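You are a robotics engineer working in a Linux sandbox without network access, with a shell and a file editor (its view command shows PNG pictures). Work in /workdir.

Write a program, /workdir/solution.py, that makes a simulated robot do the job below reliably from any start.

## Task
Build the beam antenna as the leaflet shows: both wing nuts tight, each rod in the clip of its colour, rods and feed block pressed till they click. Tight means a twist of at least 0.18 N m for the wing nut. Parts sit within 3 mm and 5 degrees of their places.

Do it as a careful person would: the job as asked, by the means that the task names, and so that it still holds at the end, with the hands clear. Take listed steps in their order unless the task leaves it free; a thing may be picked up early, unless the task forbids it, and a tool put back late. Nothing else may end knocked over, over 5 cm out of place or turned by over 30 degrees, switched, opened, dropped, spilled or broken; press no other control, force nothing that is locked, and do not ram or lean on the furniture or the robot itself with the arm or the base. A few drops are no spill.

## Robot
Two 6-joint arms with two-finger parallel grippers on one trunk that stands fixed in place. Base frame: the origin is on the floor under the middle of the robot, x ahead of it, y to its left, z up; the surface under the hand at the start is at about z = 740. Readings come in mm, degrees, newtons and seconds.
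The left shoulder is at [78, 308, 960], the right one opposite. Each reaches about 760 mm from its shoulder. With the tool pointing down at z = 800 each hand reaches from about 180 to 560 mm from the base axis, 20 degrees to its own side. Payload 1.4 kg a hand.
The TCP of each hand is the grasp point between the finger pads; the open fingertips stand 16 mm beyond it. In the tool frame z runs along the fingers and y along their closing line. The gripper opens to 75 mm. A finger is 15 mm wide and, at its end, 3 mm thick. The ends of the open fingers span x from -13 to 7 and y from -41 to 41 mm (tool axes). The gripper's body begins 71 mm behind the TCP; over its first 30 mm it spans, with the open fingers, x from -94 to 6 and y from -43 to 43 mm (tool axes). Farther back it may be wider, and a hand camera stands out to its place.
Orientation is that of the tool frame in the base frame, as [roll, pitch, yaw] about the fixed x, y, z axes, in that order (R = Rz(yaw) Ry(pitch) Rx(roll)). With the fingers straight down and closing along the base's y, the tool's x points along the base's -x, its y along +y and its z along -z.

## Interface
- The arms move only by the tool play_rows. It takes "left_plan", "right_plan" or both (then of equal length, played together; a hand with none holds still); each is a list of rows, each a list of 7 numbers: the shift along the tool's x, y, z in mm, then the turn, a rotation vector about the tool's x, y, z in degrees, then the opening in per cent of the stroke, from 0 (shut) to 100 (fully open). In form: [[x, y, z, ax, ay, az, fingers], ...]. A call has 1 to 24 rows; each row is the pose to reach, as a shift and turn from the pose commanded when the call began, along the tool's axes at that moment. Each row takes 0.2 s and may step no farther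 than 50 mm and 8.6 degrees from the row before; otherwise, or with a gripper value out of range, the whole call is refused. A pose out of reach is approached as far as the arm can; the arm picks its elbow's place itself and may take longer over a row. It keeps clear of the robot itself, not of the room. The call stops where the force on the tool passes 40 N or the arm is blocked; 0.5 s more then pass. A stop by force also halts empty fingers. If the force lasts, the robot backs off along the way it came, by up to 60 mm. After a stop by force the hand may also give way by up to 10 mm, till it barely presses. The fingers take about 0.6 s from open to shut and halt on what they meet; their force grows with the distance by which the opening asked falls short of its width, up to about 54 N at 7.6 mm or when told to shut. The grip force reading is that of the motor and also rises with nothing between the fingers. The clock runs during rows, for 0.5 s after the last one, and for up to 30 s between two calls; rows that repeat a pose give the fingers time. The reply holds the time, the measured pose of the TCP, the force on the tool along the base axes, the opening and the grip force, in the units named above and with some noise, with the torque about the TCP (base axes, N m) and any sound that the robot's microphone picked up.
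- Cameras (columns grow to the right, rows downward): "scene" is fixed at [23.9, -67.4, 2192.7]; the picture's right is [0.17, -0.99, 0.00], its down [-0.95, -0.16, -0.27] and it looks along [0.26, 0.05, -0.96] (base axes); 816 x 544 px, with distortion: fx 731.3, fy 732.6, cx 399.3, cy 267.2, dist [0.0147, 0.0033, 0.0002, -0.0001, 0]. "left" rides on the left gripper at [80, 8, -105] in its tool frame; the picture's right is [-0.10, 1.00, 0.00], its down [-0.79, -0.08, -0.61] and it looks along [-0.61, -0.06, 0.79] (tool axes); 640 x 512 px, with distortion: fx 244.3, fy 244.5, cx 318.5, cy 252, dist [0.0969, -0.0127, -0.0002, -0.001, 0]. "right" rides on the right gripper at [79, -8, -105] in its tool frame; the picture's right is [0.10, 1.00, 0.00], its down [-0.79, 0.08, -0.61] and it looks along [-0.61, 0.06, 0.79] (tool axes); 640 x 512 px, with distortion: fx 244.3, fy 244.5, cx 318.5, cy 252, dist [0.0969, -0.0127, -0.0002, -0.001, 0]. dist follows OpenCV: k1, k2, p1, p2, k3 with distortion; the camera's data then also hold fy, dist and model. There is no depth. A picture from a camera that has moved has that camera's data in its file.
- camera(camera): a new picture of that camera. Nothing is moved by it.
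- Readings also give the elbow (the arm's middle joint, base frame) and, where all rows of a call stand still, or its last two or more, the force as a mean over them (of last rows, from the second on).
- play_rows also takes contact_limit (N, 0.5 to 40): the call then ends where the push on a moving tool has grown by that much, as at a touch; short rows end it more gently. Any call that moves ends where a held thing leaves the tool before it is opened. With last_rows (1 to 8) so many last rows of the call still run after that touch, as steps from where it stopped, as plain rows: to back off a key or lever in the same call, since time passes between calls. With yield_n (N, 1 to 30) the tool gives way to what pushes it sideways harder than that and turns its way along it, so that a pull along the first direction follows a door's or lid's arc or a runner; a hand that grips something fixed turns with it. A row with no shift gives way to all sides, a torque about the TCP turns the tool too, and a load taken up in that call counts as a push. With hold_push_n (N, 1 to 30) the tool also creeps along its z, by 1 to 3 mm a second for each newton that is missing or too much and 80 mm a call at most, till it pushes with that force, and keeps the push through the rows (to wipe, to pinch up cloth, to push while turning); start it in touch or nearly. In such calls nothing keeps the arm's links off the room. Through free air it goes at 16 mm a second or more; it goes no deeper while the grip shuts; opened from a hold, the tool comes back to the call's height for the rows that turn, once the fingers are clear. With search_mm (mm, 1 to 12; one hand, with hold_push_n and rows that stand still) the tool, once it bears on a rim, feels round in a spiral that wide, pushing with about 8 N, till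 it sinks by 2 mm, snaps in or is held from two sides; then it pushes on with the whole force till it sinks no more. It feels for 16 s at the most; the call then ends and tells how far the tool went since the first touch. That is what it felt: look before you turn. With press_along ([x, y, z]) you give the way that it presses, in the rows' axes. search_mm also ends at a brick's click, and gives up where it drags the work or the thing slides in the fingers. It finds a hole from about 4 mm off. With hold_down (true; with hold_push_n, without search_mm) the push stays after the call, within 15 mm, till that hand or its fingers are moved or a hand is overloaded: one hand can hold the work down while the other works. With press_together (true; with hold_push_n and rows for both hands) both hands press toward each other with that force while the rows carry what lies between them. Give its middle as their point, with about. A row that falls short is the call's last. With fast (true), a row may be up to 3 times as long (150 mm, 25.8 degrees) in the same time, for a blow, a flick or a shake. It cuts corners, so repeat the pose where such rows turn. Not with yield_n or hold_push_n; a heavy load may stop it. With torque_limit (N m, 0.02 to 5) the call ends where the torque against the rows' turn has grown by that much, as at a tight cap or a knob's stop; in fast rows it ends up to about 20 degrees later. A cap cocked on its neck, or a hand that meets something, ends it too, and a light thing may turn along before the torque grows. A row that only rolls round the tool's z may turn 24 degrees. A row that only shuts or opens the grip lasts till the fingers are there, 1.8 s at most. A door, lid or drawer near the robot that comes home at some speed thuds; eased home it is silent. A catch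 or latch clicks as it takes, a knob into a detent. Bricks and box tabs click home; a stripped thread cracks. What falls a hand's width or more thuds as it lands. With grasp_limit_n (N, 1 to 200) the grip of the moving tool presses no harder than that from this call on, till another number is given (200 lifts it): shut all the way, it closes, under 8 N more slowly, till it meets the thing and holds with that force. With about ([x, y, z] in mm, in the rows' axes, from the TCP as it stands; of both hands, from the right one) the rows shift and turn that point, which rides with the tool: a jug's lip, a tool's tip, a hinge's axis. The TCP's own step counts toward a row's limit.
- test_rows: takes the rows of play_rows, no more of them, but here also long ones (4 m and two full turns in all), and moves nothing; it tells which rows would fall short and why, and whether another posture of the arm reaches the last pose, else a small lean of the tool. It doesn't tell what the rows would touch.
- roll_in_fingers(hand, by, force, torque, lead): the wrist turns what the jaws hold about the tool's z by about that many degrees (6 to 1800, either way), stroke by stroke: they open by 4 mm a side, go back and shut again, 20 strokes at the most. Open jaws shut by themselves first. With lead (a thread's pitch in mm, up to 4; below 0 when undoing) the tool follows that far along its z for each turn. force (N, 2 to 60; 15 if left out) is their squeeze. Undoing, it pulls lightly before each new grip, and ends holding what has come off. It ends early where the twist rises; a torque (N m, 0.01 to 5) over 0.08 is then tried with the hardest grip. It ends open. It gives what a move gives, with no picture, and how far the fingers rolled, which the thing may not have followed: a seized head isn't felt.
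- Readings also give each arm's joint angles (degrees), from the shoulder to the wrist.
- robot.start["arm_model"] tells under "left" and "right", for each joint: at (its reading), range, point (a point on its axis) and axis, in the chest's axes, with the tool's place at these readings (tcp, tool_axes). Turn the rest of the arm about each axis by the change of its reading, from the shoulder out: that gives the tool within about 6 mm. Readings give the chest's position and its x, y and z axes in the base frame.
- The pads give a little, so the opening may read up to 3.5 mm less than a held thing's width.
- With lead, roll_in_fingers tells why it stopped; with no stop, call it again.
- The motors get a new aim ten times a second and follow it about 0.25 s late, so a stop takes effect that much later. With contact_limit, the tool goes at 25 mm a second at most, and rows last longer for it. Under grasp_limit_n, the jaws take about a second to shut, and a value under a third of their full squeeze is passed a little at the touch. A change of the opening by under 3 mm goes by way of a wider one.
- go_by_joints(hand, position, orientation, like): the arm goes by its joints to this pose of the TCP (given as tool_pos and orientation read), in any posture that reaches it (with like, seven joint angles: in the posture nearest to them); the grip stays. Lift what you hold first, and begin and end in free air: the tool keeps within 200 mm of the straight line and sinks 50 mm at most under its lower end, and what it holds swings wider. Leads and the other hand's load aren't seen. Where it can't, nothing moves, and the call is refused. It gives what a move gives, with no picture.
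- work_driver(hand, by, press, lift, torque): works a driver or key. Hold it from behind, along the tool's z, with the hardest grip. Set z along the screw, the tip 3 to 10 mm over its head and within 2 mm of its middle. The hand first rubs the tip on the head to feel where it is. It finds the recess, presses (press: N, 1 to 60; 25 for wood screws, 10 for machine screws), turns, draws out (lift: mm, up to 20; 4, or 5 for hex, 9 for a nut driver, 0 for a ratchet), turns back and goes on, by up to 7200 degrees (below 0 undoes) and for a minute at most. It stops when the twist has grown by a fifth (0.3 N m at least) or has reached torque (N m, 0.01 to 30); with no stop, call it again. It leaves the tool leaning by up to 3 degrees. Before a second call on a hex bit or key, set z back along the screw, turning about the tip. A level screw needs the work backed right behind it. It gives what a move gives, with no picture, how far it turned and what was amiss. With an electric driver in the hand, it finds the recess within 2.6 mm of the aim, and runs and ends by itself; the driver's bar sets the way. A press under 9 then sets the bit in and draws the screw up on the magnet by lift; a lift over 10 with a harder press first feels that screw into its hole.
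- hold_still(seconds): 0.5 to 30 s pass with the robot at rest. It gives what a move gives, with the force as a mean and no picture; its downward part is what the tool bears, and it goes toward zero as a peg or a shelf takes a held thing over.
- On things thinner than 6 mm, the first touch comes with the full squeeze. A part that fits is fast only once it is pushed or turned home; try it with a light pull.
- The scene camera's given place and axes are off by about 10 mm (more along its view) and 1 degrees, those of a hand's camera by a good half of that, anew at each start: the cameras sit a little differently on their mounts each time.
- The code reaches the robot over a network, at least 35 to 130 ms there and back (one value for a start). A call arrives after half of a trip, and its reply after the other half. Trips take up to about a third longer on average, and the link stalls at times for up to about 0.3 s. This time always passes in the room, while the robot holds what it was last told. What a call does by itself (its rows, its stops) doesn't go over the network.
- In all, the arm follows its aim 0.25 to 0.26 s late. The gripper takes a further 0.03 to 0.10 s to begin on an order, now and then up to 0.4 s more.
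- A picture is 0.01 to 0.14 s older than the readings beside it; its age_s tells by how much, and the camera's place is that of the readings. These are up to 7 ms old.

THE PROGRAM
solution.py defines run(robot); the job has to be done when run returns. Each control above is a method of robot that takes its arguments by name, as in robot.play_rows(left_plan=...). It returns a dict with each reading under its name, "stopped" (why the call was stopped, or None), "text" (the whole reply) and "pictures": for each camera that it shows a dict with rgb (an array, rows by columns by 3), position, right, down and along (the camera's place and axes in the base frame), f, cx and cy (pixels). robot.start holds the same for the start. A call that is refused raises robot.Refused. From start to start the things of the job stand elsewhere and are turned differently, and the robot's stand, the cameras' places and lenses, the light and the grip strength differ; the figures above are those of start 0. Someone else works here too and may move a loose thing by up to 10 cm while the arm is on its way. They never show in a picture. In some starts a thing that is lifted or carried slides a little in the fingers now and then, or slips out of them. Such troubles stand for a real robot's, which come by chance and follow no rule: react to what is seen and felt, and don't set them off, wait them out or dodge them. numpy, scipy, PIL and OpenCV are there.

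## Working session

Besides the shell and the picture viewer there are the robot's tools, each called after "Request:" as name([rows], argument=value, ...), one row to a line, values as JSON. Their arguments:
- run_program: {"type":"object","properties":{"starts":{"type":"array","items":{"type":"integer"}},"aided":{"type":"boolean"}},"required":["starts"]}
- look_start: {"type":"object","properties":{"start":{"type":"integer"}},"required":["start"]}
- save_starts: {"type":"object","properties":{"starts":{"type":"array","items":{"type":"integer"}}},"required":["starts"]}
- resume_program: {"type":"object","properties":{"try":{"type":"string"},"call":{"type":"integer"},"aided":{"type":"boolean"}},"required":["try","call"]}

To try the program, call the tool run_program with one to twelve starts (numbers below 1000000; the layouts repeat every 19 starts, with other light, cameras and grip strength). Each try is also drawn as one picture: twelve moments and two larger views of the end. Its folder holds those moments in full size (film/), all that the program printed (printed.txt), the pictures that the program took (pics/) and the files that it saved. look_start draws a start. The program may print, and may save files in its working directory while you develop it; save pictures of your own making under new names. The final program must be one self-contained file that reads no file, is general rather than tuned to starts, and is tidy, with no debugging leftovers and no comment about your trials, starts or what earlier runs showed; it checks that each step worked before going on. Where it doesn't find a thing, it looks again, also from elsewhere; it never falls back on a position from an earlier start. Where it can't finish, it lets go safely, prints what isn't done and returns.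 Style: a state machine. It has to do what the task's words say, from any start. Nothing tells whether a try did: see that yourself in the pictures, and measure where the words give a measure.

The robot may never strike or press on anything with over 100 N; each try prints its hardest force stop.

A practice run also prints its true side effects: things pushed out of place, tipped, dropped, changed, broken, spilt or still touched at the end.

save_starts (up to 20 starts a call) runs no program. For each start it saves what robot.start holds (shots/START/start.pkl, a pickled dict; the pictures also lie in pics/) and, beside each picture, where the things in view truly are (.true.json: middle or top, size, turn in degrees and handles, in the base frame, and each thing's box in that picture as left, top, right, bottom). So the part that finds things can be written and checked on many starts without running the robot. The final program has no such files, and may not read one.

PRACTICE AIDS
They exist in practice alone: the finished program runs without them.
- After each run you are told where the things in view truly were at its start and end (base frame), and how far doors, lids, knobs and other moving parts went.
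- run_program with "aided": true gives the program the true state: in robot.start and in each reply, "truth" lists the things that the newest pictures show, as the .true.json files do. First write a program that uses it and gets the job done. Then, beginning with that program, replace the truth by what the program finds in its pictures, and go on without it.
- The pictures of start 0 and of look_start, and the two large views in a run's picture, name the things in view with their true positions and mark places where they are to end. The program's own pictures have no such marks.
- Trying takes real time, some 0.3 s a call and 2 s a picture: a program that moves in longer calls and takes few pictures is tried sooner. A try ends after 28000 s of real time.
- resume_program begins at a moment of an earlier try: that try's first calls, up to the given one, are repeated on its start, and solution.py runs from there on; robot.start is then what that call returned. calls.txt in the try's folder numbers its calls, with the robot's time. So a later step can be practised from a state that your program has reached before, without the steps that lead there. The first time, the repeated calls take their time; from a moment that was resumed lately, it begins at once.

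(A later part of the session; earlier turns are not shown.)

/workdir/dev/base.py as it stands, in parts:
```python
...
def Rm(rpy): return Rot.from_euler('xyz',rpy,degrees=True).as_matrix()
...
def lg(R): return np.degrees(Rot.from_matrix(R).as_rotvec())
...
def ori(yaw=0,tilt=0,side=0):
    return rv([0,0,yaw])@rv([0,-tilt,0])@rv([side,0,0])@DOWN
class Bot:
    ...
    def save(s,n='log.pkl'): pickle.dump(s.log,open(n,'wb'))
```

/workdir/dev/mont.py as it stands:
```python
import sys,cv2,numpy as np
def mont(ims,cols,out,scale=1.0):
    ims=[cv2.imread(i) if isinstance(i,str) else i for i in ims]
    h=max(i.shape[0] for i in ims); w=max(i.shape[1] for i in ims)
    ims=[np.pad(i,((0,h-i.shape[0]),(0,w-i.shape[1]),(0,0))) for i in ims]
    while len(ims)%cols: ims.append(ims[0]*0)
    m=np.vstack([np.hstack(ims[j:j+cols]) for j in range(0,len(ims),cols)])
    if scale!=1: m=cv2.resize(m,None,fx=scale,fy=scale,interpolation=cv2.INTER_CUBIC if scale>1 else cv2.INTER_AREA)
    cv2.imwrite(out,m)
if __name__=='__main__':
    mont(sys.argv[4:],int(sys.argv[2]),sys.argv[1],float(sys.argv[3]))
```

View /workdir/v/a.png

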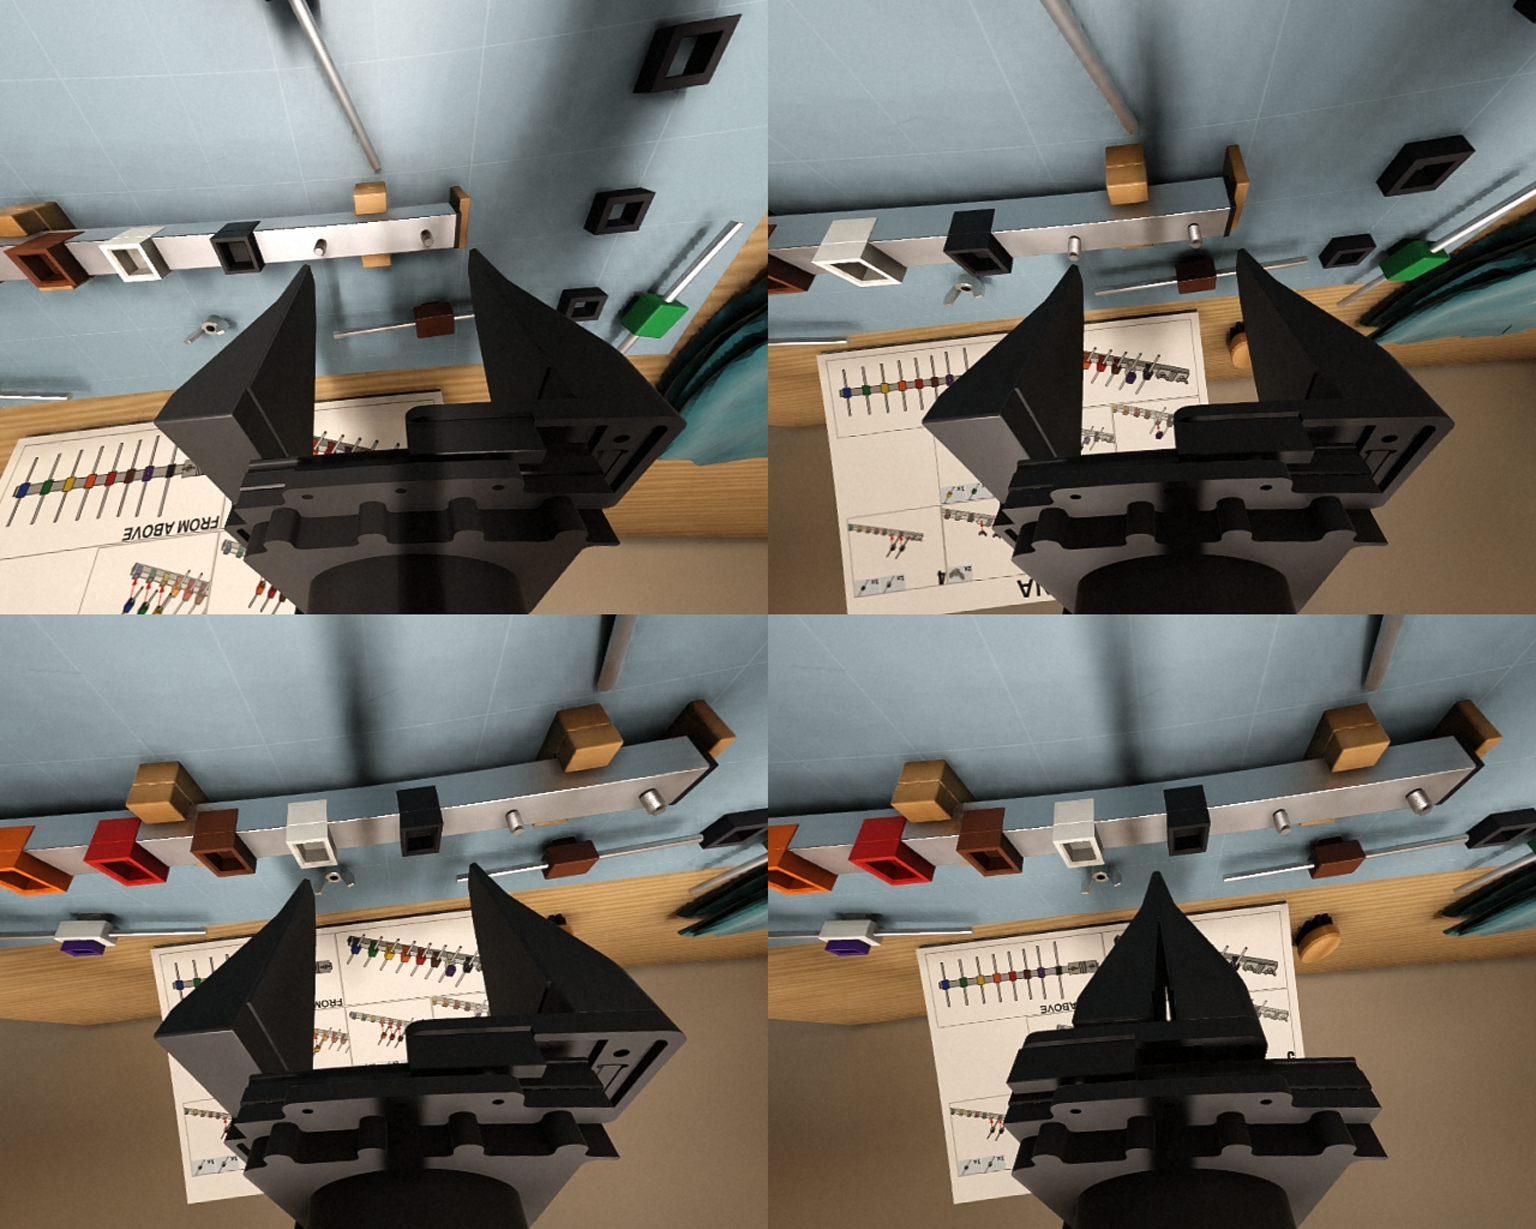

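```bash
cd /workdir; cat > dev/kin.py <<'E'
import numpy as np, pickle
from base import *
def rod(a,t):
    K=np.array([[0,-a[2],a[1]],[a[2],0,-a[0]],[-a[1],a[0],0]])
    return np.eye(3)+np.sin(t)*K+(1-np.cos(t))*K@K
IDX=[0,1,3,4,5,6]
class Arm:
    def __init__(s,start,h):
        m=start['arm_model'][h]
        s.at=np.array(m['at'])[IDX]; s.rng=np.array(m['range'])[IDX]
        s.pt=np.array(m['point'])[IDX]+np.array(start['chest position'])
        s.ax=np.array(m['axis'])[IDX]; s.ax/=np.linalg.norm(s.ax,axis=1)[:,None]
        s.tcp=np.array(m['tcp'])+np.array(start['chest position'])
        u,_,vt=np.linalg.svd(np.array(m['tool_axes']).T); s.R=u@vt
    def fk(s,q,jac=False):
        R=np.eye(3);p=np.zeros(3);A=[];P=[]
        for i in range(6):
            A.append(R@s.ax[i]);P.append(R@s.pt[i]+p)
            r=rod(s.ax[i],np.radians(q[i]-s.at[i]))
            p=p+R@(s.pt[i]-r@s.pt[i]);R=R@r
        t=R@s.tcp+p
        if jac:
            A=np.array(A);P=np.array(P)
            return t,R@s.R,np.vstack([np.cross(A,t-P).T,A.T])
        return t,R@s.R
    def ik(s,p,R,q=None):
        q=np.array(s.at if q is None else q,float)
        for k in range(60):
            t,r,J=s.fk(q,True)
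            e=np.r_[p-t,200*np.radians(lg(R@r.T))]
            if np.abs(e).max()<.05: break
            J=J*np.r_[1,1,1,200,200,200][:,None]
            d=np.degrees(np.linalg.solve(J.T@J+100*np.eye(6),J.T@e))
            q=np.clip(q+d*min(1,20/np.abs(d).max()),s.rng[:,0],s.rng[:,1])
        return q,np.abs(e).max()
E
cd dev; python3 - <<'E'
from kin import *
st=pickle.load(open('../shots/0/start.pkl','rb'))
log=pickle.load(open('../runs/004_start0/log.pkl','rb'))
a=Arm(st,'left')
for n,r in log:
    if n=='go':
        q=np.array(r['left_joint angles'])[IDX]; p,R=a.fk(q)
        print(q,(p-r['left_tool_pos']).round(2),lg(R@Rm(r['left_orientation']).T).round(2))
for h in('left','right'):
    a=Arm(st,h); z=np.array([0,0,0,0,90,0.])
    R=np.eye(3);p=np.zeros(3)
    for i in range(6):
        print((R@a.ax[i]).round(3),(R@a.pt[i]+p).round(1))
        r=rod(a.ax[i],np.radians(z[i]-a.at[i])); p=p+R@(a.pt[i]-r@a.pt[i]);R=R@r
    print(a.fk(z)[0].round(1),a.fk(z)[1].round(3).tolist())
a=Arm(st,'left')
print('min tilt about y (yaw 0) at z=800')
for x in(200,250,300,400,460,510,560,620,720):
    row=[]
    for y in(400,300,200,100,50,0,-50,-100,-150,-200):
        best=None
        for t in range(0,65,5):
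            q,e=a.ik(np.array([x,y,800]),ori(0,t))
            if e<1 and np.all(q>a.rng[:,0]+3) and np.all(q<a.rng[:,1]-3) and q[2]>15: best=t;break
        row.append(best)
    print(x,row)
for i in range(38):
    s=pickle.load(open(f'../shots/{i}/start.pkl','rb')); print(i,s['left_tool_pos'],s['right_tool_pos'],s['pictures']['left']['f'],s['pictures']['left']['dist'][:2],s['pictures']['scene']['position'],s['pictures']['scene']['f']) if i<12 else 0
E
```

```text
[14.5 31.7 91.8 56.6 89.8 14.6] [ 0.18 -0.35  0.22] [-0.07 -0.05 -0.01]
[17.4 49.2 68.3 61.8 89.8 17.5] [ 0.01 -0.26  0.12] [-0.01 -0.   -0.01]
[ 21.3  26.8 110.2  15.7 100.1  18.9] [-0.03 -0.26 -0.16] [ 0.02  0.03 -0.02]
[ 34.3  34.4  95.9  23.7 105.9  30.4] [-0.01  0.05 -0.24] [ 0.06  0.03 -0.01]
[ 34.3  34.4  95.9  23.7 106.1  30.6] [-0.02  0.4  -0.37] [0.02 0.03 0.1 ]
[ 0.  0. -1.] [ 59.9 300.  919. ]
[0. 1. 0.] [ 79.9 300.  959.9]
[0. 1. 0.] [  80.   300.  1223.9]
[0. 1. 0.] [  20.   300.  1468.8]
[-1.  0.  0.] [ -19.5  300.  1542.8]
[-0.  0. -1.] [  20.   300.  1578.1]
[  64.   300.  1709.1] [[1.0, 0.0, 0.0], [-0.0, 1.0, -0.0], [-0.0, 0.0, 1.0]]
[0. 0. 1.] [  59.9 -300.   919. ]
[0. 1. 0.] [  79.9 -300.   959.9]
[0. 1. 0.] [  79.9 -300.  1223.9]
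[ 0.  1. -0.] [  19.9 -300.  1468.9]
[ 1. -0.  0.] [ -19.6 -300.  1543. ]
[0. 0. 1.] [  20.  -300.  1578.3]
[  63.9 -300.  1709.2] [[1.0, 0.0, 0.0], [-0.0, 1.0, 0.0], [-0.0, -0.0, 1.0]]
min tilt about y (yaw 0) at z=800
200 [0, 0, 0, 0, 0, 0, 0, 0, 0, 5]
250 [0, 0, 0, 0, 0, 0, 0, 0, 0, 15]
300 [0, 0, 0, 0, 0, 0, 0, 0, 5, 25]
400 [0, 0, 0, 0, 0, 0, 0, 10, 25, 45]
460 [0, 0, 0, 0, 0, 5, 15, 25, 40, 55]
510 [0, 0, 0, 5, 10, 15, 25, 35, 50, None]
560 [10, 5, 10, 15, 20, 25, 35, 45, 60, None]
620 [20, 20, 20, 30, 35, 40, 50, 60, None, None]
720 [45, 45, 45, 55, 60, None, None, None, None, None]
0 [292.3, 415.8, 984.8] [333.8, -210.7, 988.5] 244.3 [ 0.0969 -0.0127] [  23.9  -67.4 2192.7] 731.3
1 [263.2, 73.3, 988.6] [323.1, -224.1, 988.3] 244.3 [ 0.0969 -0.0127] [ 367.1  451.7 1694.4] 526.8
2 [272.8, 24.1, 1010.0] [318.6, -231.0, 1011.9] 244.3 [ 0.0969 -0.0127] [ -138.4 -1523.5  1862.6] 731.3
3 [273.3, 21.3, 989.1] [329.9, -321.4, 988.4] 244.3 [ 0.0969 -0.0127] [  -9.1  628.5 1938.9] 731.3
4 [289.8, 422.5, 986.6] [301.8, -248.7, 988.0] 244.3 [ 0.0969 -0.0127] [ 367.1  696.7 1550.7] 538.2
5 [306.9, 127.1, 1010.7] [284.1, -173.7, 987.9] 244.3 [ 0.0969 -0.0127] [  118.9 -1114.1  1581.2] 731.3
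6 [332.0, 358.8, 988.1] [273.3, -10.8, 988.9] 244.3 [ 0.0969 -0.0127] [  80.6  993.5 1901.5] 731.3
7 [301.9, 139.9, 988.7] [300.4, -138.2, 988.4] 244.3 [ 0.0969 -0.0127] [-159.2 -909.9 2302.6] 731.3
8 [272.2, 12.0, 989.5] [289.7, -267.9, 988.0] 244.3 [ 0.0969 -0.0127] [ -10.6  688.3 1905.7] 731.3
9 [279.2, 440.7, 1020.7] [285.0, -173.3, 988.3] 244.3 [ 0.0969 -0.0127] [  73.2 -710.3 1973.9] 700.2
10 [248.9, 111.3, 1024.6] [288.2, -169.0, 988.3] 244.3 [ 0.0969 -0.0127] [-424.1 -954.9 2142.8] 731.3
11 [270.8, 40.6, 989.0] [285.6, -170.2, 1011.8] 244.3 [ 0.0969 -0.0127] [-542.6 -821.1 1582.7] 731.3
```

```bash
cd /workdir; cat > dev/explore1.py <<'E'
from kin import *
import json
def view(b,arms,tgt,yaw,tilt,zt,elev,h=None):
    R=ori(yaw,tilt); cam=R@np.array([80,0,-105.])
    dz=zt+cam[2]-tgt[2]
    c=np.array(tgt,float)+rv([0,0,yaw])@np.array([-dz*np.tan(np.radians(elev)),0,dz])
    p=c-cam
    q,e=arms[h].ik(p,R)
    if e>1 or p[0]>640: print('skip',tgt,yaw,tilt); return
    p0,R0=b.cmd[h]
    if np.linalg.norm(p0[:2]-p[:2])>30 or np.linalg.norm(lg(R0.T@R))>10:
        b.go(h,[*p0[:2],max(p0[2],850)],R0,hold=0); b.go(h,[*p[:2],850],R,hold=0)
    b.go(h,p,R,hold=2); b.pic(h)
def run(robot):
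    b=Bot(robot); arms={h:Arm(robot.start,h) for h in('left','right')}
    T={}
    for t in robot.start['truth']: T.setdefault(t['name'],[]).append(t['centre'])
    key=tuple(T['mast bracket'][0][:2])
    if key==(349,-61):
        b.go('left',[300,420,950],ori())
        for nm,i in(('mast bracket',0),('wing nut',1),('purple feed block',0),('white antenna rod',0)):
            for yaw,tilt,zt,el in((0,0,820,10),(0,45,825,50),(45,45,825,50),(80,30,820,35)):
                view(b,arms,T[nm][i],yaw,tilt,zt,el,'right')
        for y in(-250,-150,-50):
            for yaw,tilt,zt,el in((0,10,835,20),(30,40,840,45)):
                view(b,arms,[460,y,790],yaw,tilt,zt,el,'right')
        b.go('right',[300,-350,950],ori())
        for y in(190,100,0):
            for yaw,tilt,zt,el in((0,10,835,20),(-40,40,840,45)):
                view(b,arms,[460,y,790],yaw,tilt,zt,el,'left')
    elif key==(371,-109):
        b.go('right',[300,-420,950],ori())
        for nm,i in(('wing nut',0),('brown antenna rod',0)):
            for yaw,tilt,zt,el in((0,0,800,10),(-60,45,815,50),(-90,45,815,50),(-30,10,800,25),(40,20,800,30)):
                view(b,arms,T[nm][i],yaw,tilt,zt,el,'left')
    elif key==(430,-113):
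        for nm,i in(('purple feed block',0),('wing nut',1)):
            for yaw,tilt,zt,el in((0,20,800,25),(0,45,815,50),(-50,45,815,50),(-25,45,815,50)):
                view(b,arms,T[nm][i],yaw,tilt,zt,el,'right')
    b.save()
E
cat > solution.py <<'E'
import sys
sys.path.insert(0,'/workdir/dev')
from explore1 import run
E
```

```text
(no output)
```

Request:
run_program(starts=[0,10,2], aided=true)

```text
start 0: the program ran to its end; ended at 105 s after 106 calls; force stops 0; side effects: none; picture: runs/005_start0/film.png
truly, at the start (base frame, mm): mast bracket middle [349.0, -61.0, 758.0], turned 78.0 degrees; black antenna rod middle [350.0, 131.0, 768.0], turned 112.0 degrees; white antenna rod middle [565.0, -177.0, 768.0], turned 167.0 degrees; brown antenna rod middle [536.0, 197.0, 764.0], turned 5.0 degrees; red antenna rod middle [492.0, -386.0, 764.0], turned -18.0 degrees; orange antenna rod middle [305.0, 249.0, 764.0], turned 140.0 degrees; yellow antenna rod middle [593.0, -388.0, 764.0], turned 168.0 degrees; green antenna rod middle [547.0, 352.0, 764.0], turned -104.0 degrees; blue antenna rod middle [382.0, -430.0, 764.0], turned -177.0 degrees; purple feed block middle [369.0, -215.0, 767.0], turned 140.0 degrees; wing nut middle [532.0, 28.0, 762.0], turned 104.0 degrees; wing nut middle [389.0, -168.0, 762.0], turned 59.0 degrees; teal t-shirt middle [379.0, 585.0, 778.0], its own corners (two of the hem, then the upper outer ends) [[388.0, 707.0, 746.0], [369.0, 559.0, 745.0], [436.0, 579.0, 745.0], [403.0, 623.0, 750.0]], the middle of its top edge [405.0, 628.0, 770.0], 18% lying open; laundry basket middle [375.0, 590.0, 780.0], turned -90.0 degrees; antenna boom middle [460.0, -30.0, 782.0], turned -90.0 degrees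; beam antenna work board middle [435.0, -30.0, 759.0], turned -90.0 degrees
truly, at the end (base frame, mm): mast bracket middle [349.0, -61.0, 758.0], turned 78.0 degrees; black antenna rod middle [350.0, 131.0, 768.0], turned 112.0 degrees; white antenna rod middle [565.0, -177.0, 768.0], turned 167.0 degrees; brown antenna rod middle [536.0, 197.0, 764.0], turned 5.0 degrees; red antenna rod middle [492.0, -386.0, 764.0], turned -18.0 degrees; orange antenna rod middle [305.0, 249.0, 764.0], turned 140.0 degrees; yellow antenna rod middle [593.0, -388.0, 764.0], turned 168.0 degrees; green antenna rod middle [547.0, 352.0, 764.0], turned -104.0 degrees; blue antenna rod middle [382.0, -430.0, 764.0], turned -177.0 degrees; purple feed block middle [291.0, -232.0, 767.0], turned 124.0 degrees; wing nut middle [532.0, 28.0, 762.0], turned 104.0 degrees; wing nut middle [389.0, -168.0, 762.0], turned 59.0 degrees; antenna boom middle [460.0, -30.0, 782.0], turned -90.0 degrees; beam antenna work board middle [435.0, -30.0, 759.0], turned -90.0 degrees; beam antenna leaflet middle [750.0, 3.0, 873.0], turned -89.0 degrees; clothes brush middle [755.0, 280.0, 757.0], turned -170.0 degrees
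 []
right t 75.6 cmd [ 503.1 -125.1  840. ] err [ 3.4 -1.4  4.4] [-0.  -0.5 -0.8] F [0.0, -0.1, 0.9] w 75.0 None []
right t 76.4 cmd [ 503.1 -125.1  850. ] err [ 0.5 -2.4 -6.7] [-0.3  0.3 -0.8] F [0.2, 0.2, -0.5] w 75.0 None []
right t 78.1 cmd [508.1 -50.  850. ] err [5.1 0.2 7.5] [ 1.  -1.5  0.1] F [-2.1, -1.2, -0.1] w 75.0 None []
right t 79.3 cmd [508.1 -50.  835. ] err [-2.8 -3.5 -6.6] [-0.4  1.1  0.1] F [1.9, 0.7, 0.2] w 75.0 None []
right t 80.1 cmd [508.1 -50.  850. ] err [3.7 0.  7.4] [ 0.8 -1.1  0.1] F [-2.7, -0.7, 0.8] w 75.0 None []
right t 81.8 cmd [503.1 -25.1 850. ] err [-0.5 -4.2 -6. ] [-0.6  0.9 -0.8] F [1.1, 1.5, -0.8] w 75.0 None []
right t 83.0 cmd [503.1 -25.1 840. ] err [ 2.2 -2.6  3. ] [ 0.  -0.2 -0.8] F [-0.4, 0.1, 1.0] w 75.0 None []
right t 85.8 cmd [ 300. -350.  950.] err [-3.   1.1 -5. ] [ 0.6  0.7 -0.2] F [-0.1, 0.8, 0.7] w 75.0 None []
left t 86.6 cmd [300. 420. 950.] err [-1.1 -1.7  2.4] [0.1 0.1 0.1] F [0.8, 0.5, -0.1] w 75.0 None []
left t 89.0 cmd [508.1 190.  850. ] err [0.8 2.1 4.3] [-0.4 -0.6  0.1] F [-3.2, 0.9, 0.7] w 75.0 None []
left t 90.1 cmd [508.1 190.  835. ] err [3.2 0.8 8.1] [-0.5 -0.8  0.1] F [0.0, 0.5, 0.9] w 75.0 None []
left t 90.9 cmd [508.1 190.  850. ] err [-1.9  2.  -3.7] [-0.2  0.5  0.1] F [-2.9, 0.3, -1.4] w 75.0 None []
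left t 92.9 cmd [498.1 158.  850. ] err [-1.2  0.9 -4.7] [0.4 1.  0.4] F [1.7, -0.7, -0.3] w 75.0 None []
left t 94.0 cmd [498.1 158.  840. ] err [0.9 0.4 3.2] [ 0.2 -0.1  0.5] F [0.1, 0.7, 0.7] w 75.0 None []
left t 94.9 cmd [498.1 158.  850. ] err [-2.4  0.2 -7.1] [0.3 0.6 0.4] F [0.3, 0.1, -1.3] w 75.0 None []
left t 96.8 cmd [508.1 100.  850. ] err [-1.2  1.3 -0.4] [-0.4  0.  -0.2] F [-2.6, 1.4, -1.6] w 75.0 None []
left t 98.0 cmd [508.1 100.  835. ] err [ 2.6 -0.8  8. ] [-0.6 -0.5 -0.2] F [-1.0, 0.3, 1.5] w 75.0 None []
left t 98.9 cmd [508.1 100.  850. ] err [-1.2  0.9 -1.9] [-0.2  0.4 -0.2] F [-4.0, 1.8, -1.5] w 75.0 None []
left t 101.0 cmd [498.1  68.  850. ] err [-1.2  2.1 -4.5] [0.3 0.9 0.3] F [2.8, -0.1, -1.0] w 75.0 None []
left t 102.2 cmd [498.1  68.  840. ] err [2.4 0.2 5.9] [-0.3 -0.4  0.5] F [1.3, -0.8, -0.3] w 75.0 None []
skip [460, 0, 790] 0 10
left t 103.0 cmd [498.1  68.  850. ] err [-0.6  0.9 -4.8] [0.1 0.3 0.3] F [0.1, -0.1, -0.6] w 75.0 None []
left t 104.2 cmd [498.1 -32.  850. ] err [1.  2.6 3.7] [-0.3 -0.5 -0. ] F [-1.6, 2.1, -1.2] w 75.0 None []
left t 105.3 cmd [498.1 -32.  840. ] err [-0.4  1.7  4.4] [-0.   0.  -0.2] F [-1.2, 0.5, 0.8] w 75.0 None []

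start 10: the program ran to its end; ended at 42 s after 37 calls; force stops 0; side effects: none; picture: runs/005_start10/film.png
truly, at the start (base frame, mm): mast bracket middle [371.0, -109.0, 758.0], turned 4.0 degrees; black antenna rod middle [552.0, 261.0, 764.0], turned 9.0 degrees; white antenna rod middle [639.0, -366.0, 750.0], turned -160.0 degrees; brown antenna rod middle [291.0, 365.0, 762.0], turned 21.0 degrees; red antenna rod middle [616.0, -243.0, 754.0], turned 84.0 degrees; orange antenna rod middle [346.0, 197.0, 764.0], turned -81.0 degrees; yellow antenna rod middle [241.0, -275.0, 750.0], turned -174.0 degrees; green antenna rod middle [459.0, 413.0, 764.0], turned 92.0 degrees; blue antenna rod middle [339.0, -214.0, 764.0], turned 156.0 degrees; purple feed block middle [503.0, -135.0, 767.0], turned -23.0 degrees; wing nut middle [249.0, 83.0, 745.0], turned 121.0 degrees; wing nut middle [515.0, -54.0, 762.0], turned -94.0 degrees; antenna boom middle [460.0, 20.0, 782.0], turned -90.0 degrees; beam antenna work board middle [435.0, 20.0, 759.0], turned -90.0 degrees
truly, at the end (base frame, mm): mast bracket middle [371.0, -109.0, 758.0], turned 4.0 degrees; black antenna rod middle [552.0, 261.0, 764.0], turned 9.0 degrees; white antenna rod middle [639.0, -366.0, 750.0], turned -160.0 degrees; brown antenna rod middle [291.0, 365.0, 762.0], turned 21.0 degrees; red antenna rod middle [616.0, -243.0, 754.0], turned 84.0 degrees; orange antenna rod middle [346.0, 197.0, 764.0], turned -81.0 degrees; yellow antenna rod middle [241.0, -275.0, 750.0], turned -174.0 degrees; green antenna rod middle [459.0, 413.0, 764.0], turned 92.0 degrees; blue antenna rod middle [339.0, -214.0, 764.0], turned 156.0 degrees; purple feed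 block middle [503.0, -135.0, 767.0], turned -23.0 degrees; wing nut middle [249.0, 83.0, 745.0], turned 121.0 degrees; wing nut middle [515.0, -54.0, 762.0], turned -94.0 degrees; teal t-shirt middle [379.0, 635.0, 778.0], its own corners (two of the hem, then the upper outer ends) [[388.0, 757.0, 746.0], [369.0, 609.0, 745.0], [436.0, 629.0, 745.0], [403.0, 673.0, 750.0]], the middle of its top edge [405.0, 678.0, 770.0], 18% lying open; laundry basket middle [375.0, 640.0, 780.0], turned -90.0 degrees; folded teal t-shirt middle [635.0, 572.0, 750.0], turned -91.0 degrees; folded teal t-shirt middle [638.0, 569.0, 771.0], turned -89.0 degrees
9.6 cmd [262.2  60.2 850. ] err [ 1.5  1.1 -0.8] [0.6 0.4 0.9] F [1.3, -0.2, -0.5] w 75.0 None []
left t 10.8 cmd [262.2  60.2 815. ] err [2.  0.4 3.8] [-0.1 -0.1  0.5] F [-1.0, -0.3, 1.0] w 75.0 None []
left t 11.6 cmd [262.2  60.2 850. ] err [-1.7  3.  -3.7] [0.6 0.5 0.3] F [1.0, -0.8, -1.1] w 75.0 None []
left t 13.0 cmd [249.   56.7 850. ] err [-1.3  0.2 -0.1] [-0.3 -0.5  0.4] F [-1.0, 0.6, 0.5] w 75.0 None []
left t 14.2 cmd [249.   56.7 815. ] err [ 1.5 -1.9  4.6] [-0.4 -0.6  0.3] F [-1.0, -0.6, 1.4] w 75.0 None []
left t 15.1 cmd [249.   56.7 850. ] err [-2.5  2.4 -4.3] [0.4 0.4 0.2] F [0.3, -1.0, -0.6] w 75.0 None []
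left t 17.5 cmd [274.7  68.2 850. ] err [-0.3  1.4  1.1] [-0.3 -0.2 -0.2] F [0.6, -0.3, -0.3] w 75.0 None []
left t 18.9 cmd [274.7  68.2 800. ] err [ 1.2 -2.4  5.3] [-0.7 -0.5 -0.2] F [1.0, 0.1, 0.5] w 75.0 None []
left t 20.0 cmd [274.7  68.2 850. ] err [-2.2  2.2 -5.1] [ 0.3  0.4 -0.2] F [-0.4, 0.1, 0.0] w 75.0 None []
left t 22.4 cmd [278.2 107.5 850. ] err [ 0.4 -3.1 -0.8] [-0.3  0.2 -0.7] F [0.7, -0.9, 0.5] w 75.0 None []
left t 23.8 cmd [278.2 107.5 800. ] err [-0.7 -2.2  3.6] [-0.6 -0.1 -0.5] F [0.7, -0.2, 0.7] w 75.0 None []
left t 24.9 cmd [278.2 107.5 850. ] err [-3.4  1.8 -4.2] [ 0.2  0.8 -0.5] F [0.4, 0.3, -0.7] w 75.0 None []
left t 27.0 cmd [345.8 365.  850. ] err [-0.6 -0.4  0.3] [ 0.4 -0.5  0. ] F [-2.0, -0.6, -0.2] w 75.0 None []
left t 28.4 cmd [345.8 365.  800. ] err [2.8 0.3 4.1] [ 0.4 -0.8  0.1] F [-0.4, -1.8, 0.2] w 75.0 None []
left t 29.5 cmd [345.8 365.  850. ] err [-3.  -0.7 -4.2] [0.1 0.7 0.1] F [-0.2, -0.9, -0.6] w 75.0 None []
left t 32.0 cmd [314.3 324.7 850. ] err [2.6 1.3 2. ] [ 0.7 -0.5 -0. ] F [-0.1, -0.3, 0.5] w 75.0 None []
left t 33.2 cmd [314.3 324.7 815. ] err [2.1 1.5 2.6] [ 0.7 -0.4 -0.1] F [-0.1, -0.7, 0.9] w 75.0 None []
skip [291.0, 365.0, 762.0] -90 45
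left t 34.1 cmd [314.3 324.7 850. ] err [-4.  -1.3 -5.1] [ 0.   1.  -0.1] F [-0.5, 0.0, -0.5] w 75.0 None []
left t 35.9 cmd [323.5 346.2 850. ] err [-0.6  1.1  0.4] [-0.1 -0.6 -0.3] F [-1.0, -0.2, -0.4] w 75.0 None []
left t 37.3 cmd [323.5 346.2 800. ] err [3.5 0.9 4. ] [-0.1 -1.  -0.3] F [-0.6, -0.2, 1.2] w 75.0 None []
left t 38.3 cmd [323.5 346.2 850. ] err [-3.3 -0.  -4. ] [-0.3  0.6 -0. ] F [-0.6, 0.9, -0.9] w 75.0 None []
left t 40.7 cmd [327.8 395.8 850. ] err [ 0.7 -2.  -0.5] [-0.2  0.5 -0.9] F [0.4, 0.8, 0.2] w 75.0 None []
left t 42.1 cmd [327.8 395.8 800. ] err [ 2.7 -0.4  4.6] [ 0.1 -0.4 -0.9] F [0.2, -0.9, -0.5] w 75.0 None []

start 2: the program ran to its end; ended at 26 s after 28 calls; force stops 0; side effects: none; picture: runs/005_start2/film.png
truly, at the start (base frame, mm): mast bracket middle [430.0, -113.0, 758.0], turned -107.0 degrees; black antenna rod middle [450.0, 158.0, 768.0], turned 0.0 degrees; white antenna rod middle [329.0, -516.0, 768.0], turned 14.0 degrees; brown antenna rod middle [545.0, 150.0, 764.0], turned -6.0 degrees; red antenna rod middle [449.0, -585.0, 764.0], turned 164.0 degrees; orange antenna rod middle [697.0, 145.0, 750.0], turned 133.0 degrees; yellow antenna rod middle [637.0, -187.0, 764.0], turned 179.0 degrees; green antenna rod middle [330.0, 185.0, 764.0], turned 153.0 degrees; blue antenna rod middle [393.0, -375.0, 764.0], turned -88.0 degrees; purple feed block middle [558.0, -491.0, 762.0], turned 133.0 degrees; wing nut middle [559.0, -173.0, 762.0], turned -52.0 degrees; wing nut middle [514.0, -461.0, 762.0], turned 36.0 degrees; antenna boom middle [510.0, -180.0, 782.0], turned -90.0 degrees; beam antenna work board middle [485.0, -180.0, 759.0], turned -90.0 degrees
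truly, at the end (base frame, mm): mast bracket middle [430.0, -113.0, 758.0], turned -107.0 degrees; black antenna rod middle [450.0, 158.0, 768.0], turned 0.0 degrees; white antenna rod middle [329.0, -516.0, 768.0], turned 14.0 degrees; brown antenna rod middle [545.0, 150.0, 764.0], turned -6.0 degrees; red antenna rod middle [449.0, -585.0, 764.0], turned 164.0 degrees; orange antenna rod middle [697.0, 145.0, 750.0], turned 133.0 degrees; yellow antenna rod middle [637.0, -187.0, 764.0], turned 179.0 degrees; green antenna rod middle [330.0, 185.0, 764.0], turned 153.0 degrees; blue antenna rod middle [393.0, -375.0, 764.0], turned -88.0 degrees; purple feed block middle [558.0, -491.0, 762.0], turned 133.0 degrees; wing nut middle [559.0, -173.0, 762.0], turned -52.0 degrees; wing nut middle [514.0, -461.0, 762.0], turned 36.0 degrees; antenna boom middle [510.0, -180.0, 782.0], turned -90.0 degrees; beam antenna work board middle [485.0, -180.0, 759.0], turned -90.0 degrees; beam antenna leaflet middle [796.0, -195.0, 873.0], turned -92.0 degrees
skip [558.0, -491.0, 762.0] 0 20
right t 0.8 cmd [ 318.6 -231.  1011.9] err [0.1 0.  0. ] [0. 0. 0.] F [-0.2, 0.0, 0.3] w 75.0 None []
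right t 3.5 cmd [ 604.6 -491.   850. ] err [-4.7  7.3  1. ] [ 0.2  0.8 -0.3] F [-2.0, 1.2, -0.6] w 75.0 None []
right t 4.7 cmd [ 604.6 -491.   815. ] err [ 3.4  2.8 12.7] [-0.4 -0.8 -0.4] F [0.1, 0.1, 0.2] w 75.0 None []
right t 5.5 cmd [ 604.6 -491.   850. ] err [ -5.1   6.4 -17.3] [ 0.7  2.1 -0.4] F [0.8, -1.0, -1.6] w 75.0 None []
right t 7.5 cmd [ 587.9 -526.7  850. ] err [ 1.6 -0.4  6.1] [-0.2 -0.9  0.5] F [-2.0, -0.1, 0.4] w 75.0 None []
right t 8.6 cmd [ 587.9 -526.7  815. ] err [ 2.4 -0.9  8.7] [-0.1 -0.6  0.5] F [-0.2, -0.5, 0.9] w 75.0 None []
right t 9.4 cmd [ 587.9 -526.7  850. ] err [ -5.9   2.2 -17.7] [0.8 1.8 0.4] F [-0.2, 0.3, -1.0] w 75.0 None []
right t 10.8 cmd [ 600.2 -510.7  850. ] err [-1.2  1.9 -6.3] [ 0.6  0.8 -0.6] F [3.3, -0.6, -0.7] w 75.0 None []
right t 11.9 cmd [ 600.2 -510.7  815. ] err [ 3.5 -0.8 14.7] [-0.2 -1.2 -0.5] F [0.0, 0.7, 0.7] w 75.0 None []
right t 12.8 cmd [ 600.2 -510.7  850. ] err [ -7.7   3.8 -19.1] [ 1.   1.9 -0.5] F [-0.6, 0.2, -1.3] w 75.0 None []
right t 14.3 cmd [ 574.1 -461.   850. ] err [-0.6 -2.3  3.6] [-0.3 -0.3 -0.8] F [-2.8, 1.1, -0.2] w 75.0 None []
right t 15.7 cmd [ 574.1 -461.   800. ] err [ 1.5 -3.1  9.3] [-0.5 -0.6 -0.8] F [0.4, 0.3, 0.7] w 75.0 None []
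right t 16.7 cmd [ 574.1 -461.   850. ] err [ -2.    0.3 -10.9] [ 0.2  1.3 -0.6] F [-1.8, -0.2, -1.5] w 75.0 None []
right t 18.0 cmd [ 560.6 -461.   850. ] err [ 1.1  0.8 -5.4] [-0.4  1.1  0.2] F [2.2, 0.3, -0.9] w 75.0 None []
right t 19.2 cmd [ 560.6 -461.   815. ] err [ 3.7 -1.   8.8] [-1.  -0.5  0.2] F [0.7, 0.0, 0.1] w 75.0 None []
right t 20.0 cmd [ 560.6 -461.   850. ] err [ -8.2   1.  -16.8] [0.1 1.9 0. ] F [1.4, 0.3, -0.5] w 75.0 None []
right t 21.9 cmd [ 543.9 -496.7  850. ] err [-0.1 -1.7  5.6] [-0.2 -0.9  0.4] F [-0.9, -0.5, 0.0] w 75.0 None []
right t 23.1 cmd [ 543.9 -496.7  815. ] err [ 0.8 -2.4  7.1] [-0.1 -0.6  0.3] F [0.3, -0.4, 0.6] w 75.0 None []
right t 23.9 cmd [ 543.9 -496.7  850. ] err [ -6.8  -0.7 -15.5] [0.6 1.5 0.2] F [-0.8, -0.4, -0.6] w 75.0 None []
right t 25.2 cmd [ 556.2 -480.7  850. ] err [-2.   2.1 -7.5] [ 0.3  0.8 -0.5] F [-0.6, -1.0, -0.3] w 75.0 None []
right t 26.4 cmd [ 556.2 -480.7  815. ] err [ 3.4 -0.5  9.3] [-0.3 -1.  -0.3] F [0.9, 0.3, -0.1] w 75.0 None []
```

```bash
cd /workdir; ls runs; for d in runs/*; do ls $d/pics/*.png | wc -l; done; grep -h skip runs/*/printed.txt
```

```text
002_start20
004_start0
005_start0
005_start10
005_start2
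3
8
29
12
10
skip [565.0, -177.0, 768.0] 0 0
skip [460, 0, 790] 0 10
skip [291.0, 365.0, 762.0] -90 45
skip [558.0, -491.0, 762.0] 0 20
```

```bash
cd /workdir; python3 - <<'E'
import sys,glob,cv2
sys.path.insert(0,'dev')
from mont import mont
f=sorted(glob.glob('runs/005_start0/pics/*_right.png'))[1:]
mont([cv2.imread(x)[40:260,190:450] for x in f[:15]],4,'v/a.png',1.6)
f=sorted(glob.glob('runs/005_start10/pics/*_left.png'))[1:]+sorted(glob.glob('runs/005_start2/pics/*_right.png'))[1:]
mont([cv2.imread(x)[70:230,220:420] for x in f],4,'v/b.png',2)
E
```

```text
(no output)
```

View /workdir/v/a.png

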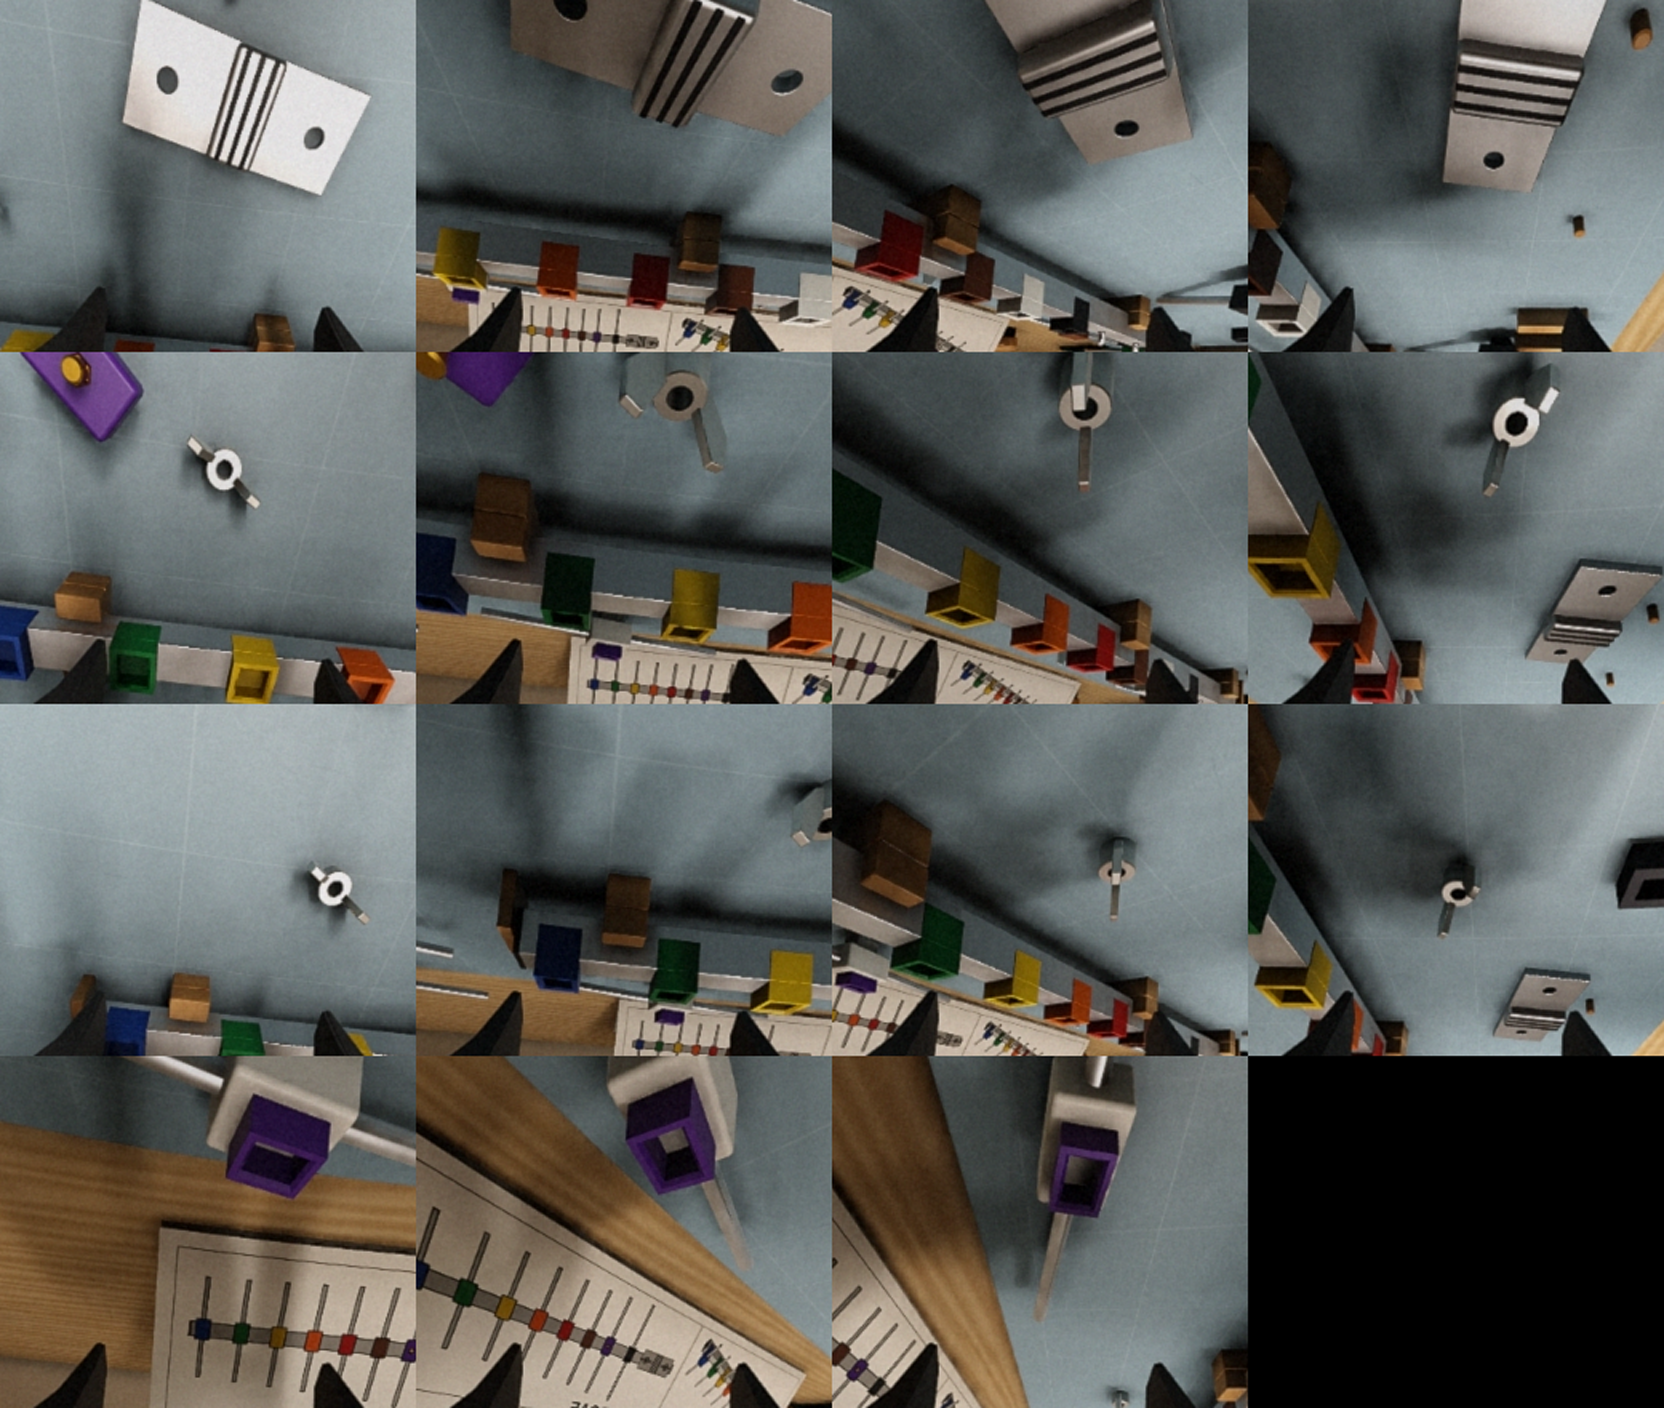

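View /workdir/v/b.png

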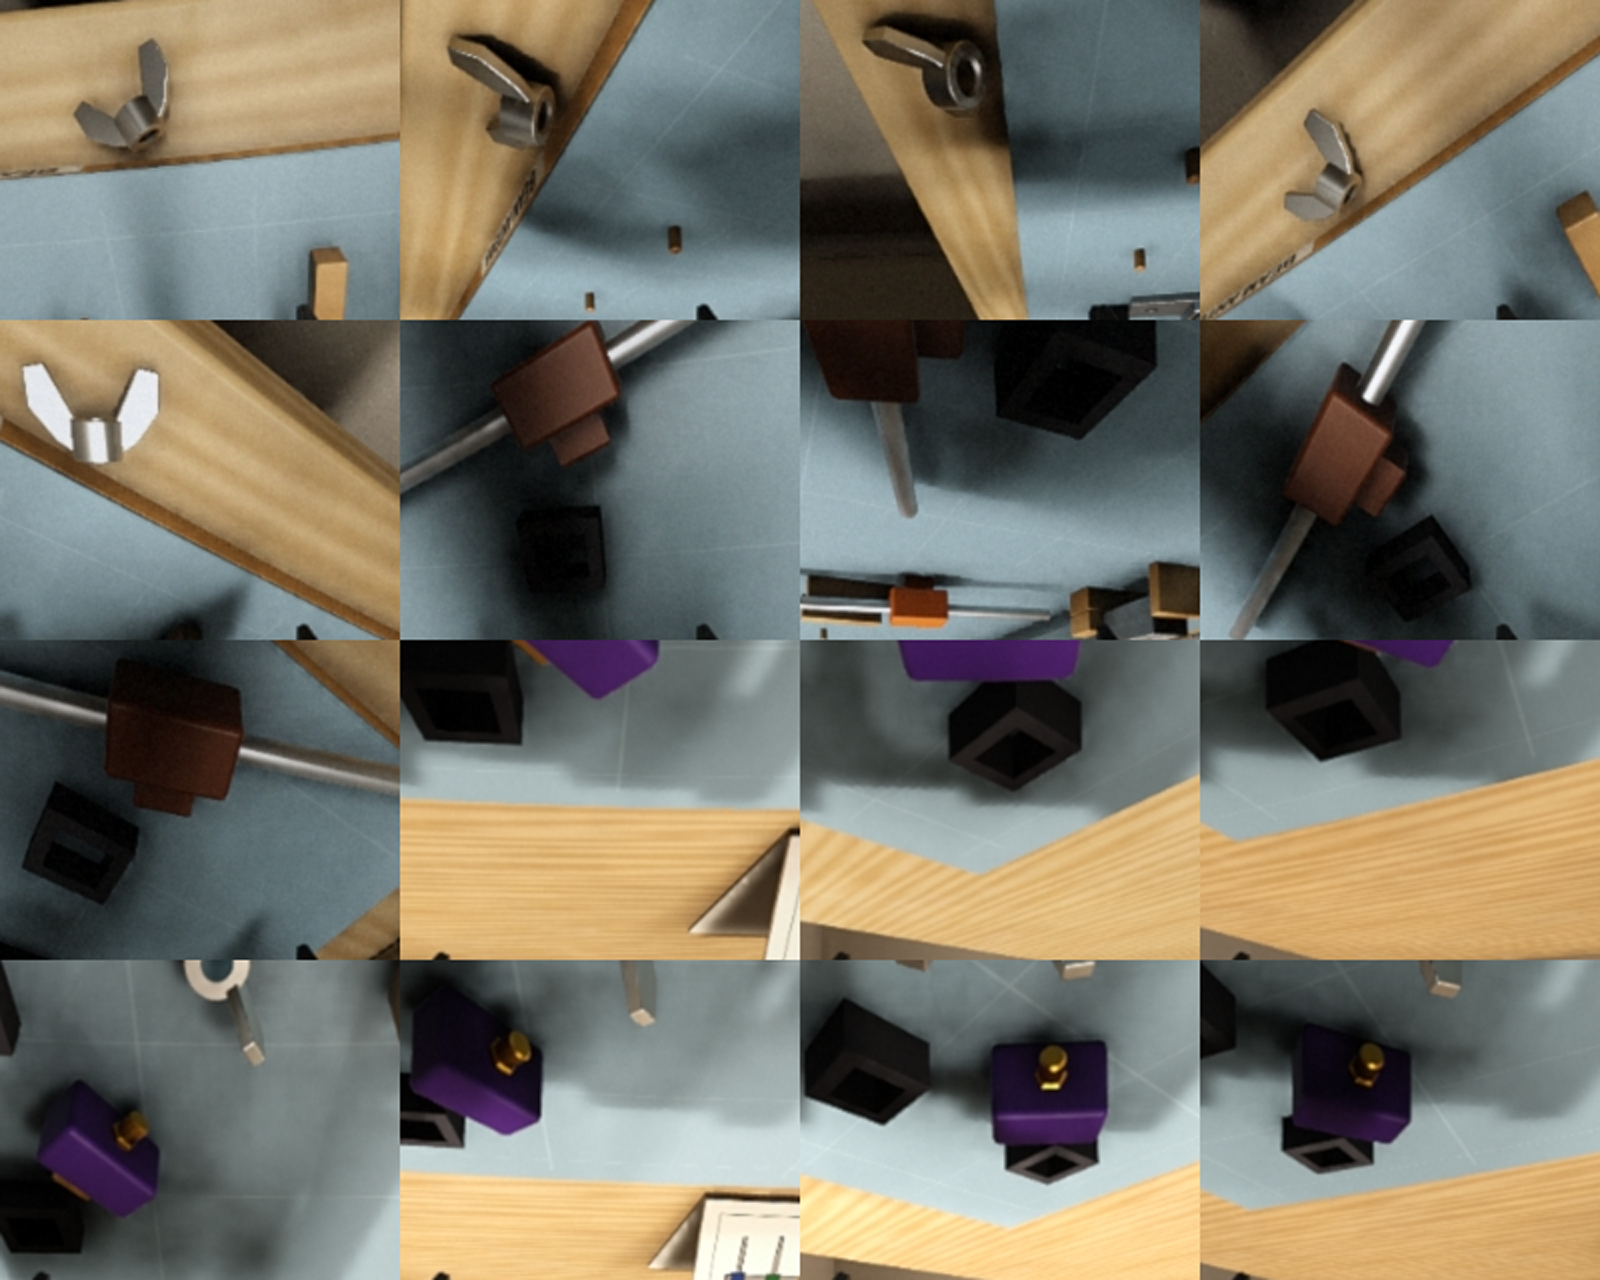

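```bash
cd /workdir; for d in runs/005_*; do echo $d; ls -l --time-style=full-iso $d/solution.py $d/log.pkl $d/film.png $d/calls.txt| awk '{print $7,$9}'; ls -l --time-style=full-iso $d/pics/*.png | awk '{print $7}' | sort | sed -n '1p;4p;$p'; done; python3 - <<'E'
import sys,glob,cv2
sys.path.insert(0,'dev')
from mont import mont
f=sorted(glob.glob('runs/005_start0/pics/*_right.png'))[1:]
g=sorted(glob.glob('runs/005_start0/pics/*_left.png'))[1:]
mont([cv2.imread(x)[30:290] for x in (f[15],f[16],g[0],g[1])],1,'v/a.png',1.7)
E
```

```text
runs/005_start0
00:00:00.000000000 runs/005_start0/calls.txt
00:00:00.000000000 runs/005_start0/film.png
15:44:44.941419533 runs/005_start0/log.pkl
15:42:47.192943525 runs/005_start0/solution.py
00:00:00.000000000
00:00:00.000000000
00:00:00.000000000
runs/005_start10
00:00:00.000000000 runs/005_start10/calls.txt
00:00:00.000000000 runs/005_start10/film.png
15:43:34.186656767 runs/005_start10/log.pkl
15:42:46.653916909 runs/005_start10/solution.py
00:00:00.000000000
00:00:00.000000000
00:00:00.000000000
runs/005_start2
00:00:00.000000000 runs/005_start2/calls.txt
00:00:00.000000000 runs/005_start2/film.png
15:43:17.039882463 runs/005_start2/log.pkl
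15:42:46.117414521 runs/005_start2/solution.py
00:00:00.000000000
00:00:00.000000000
00:00:00.000000000
```

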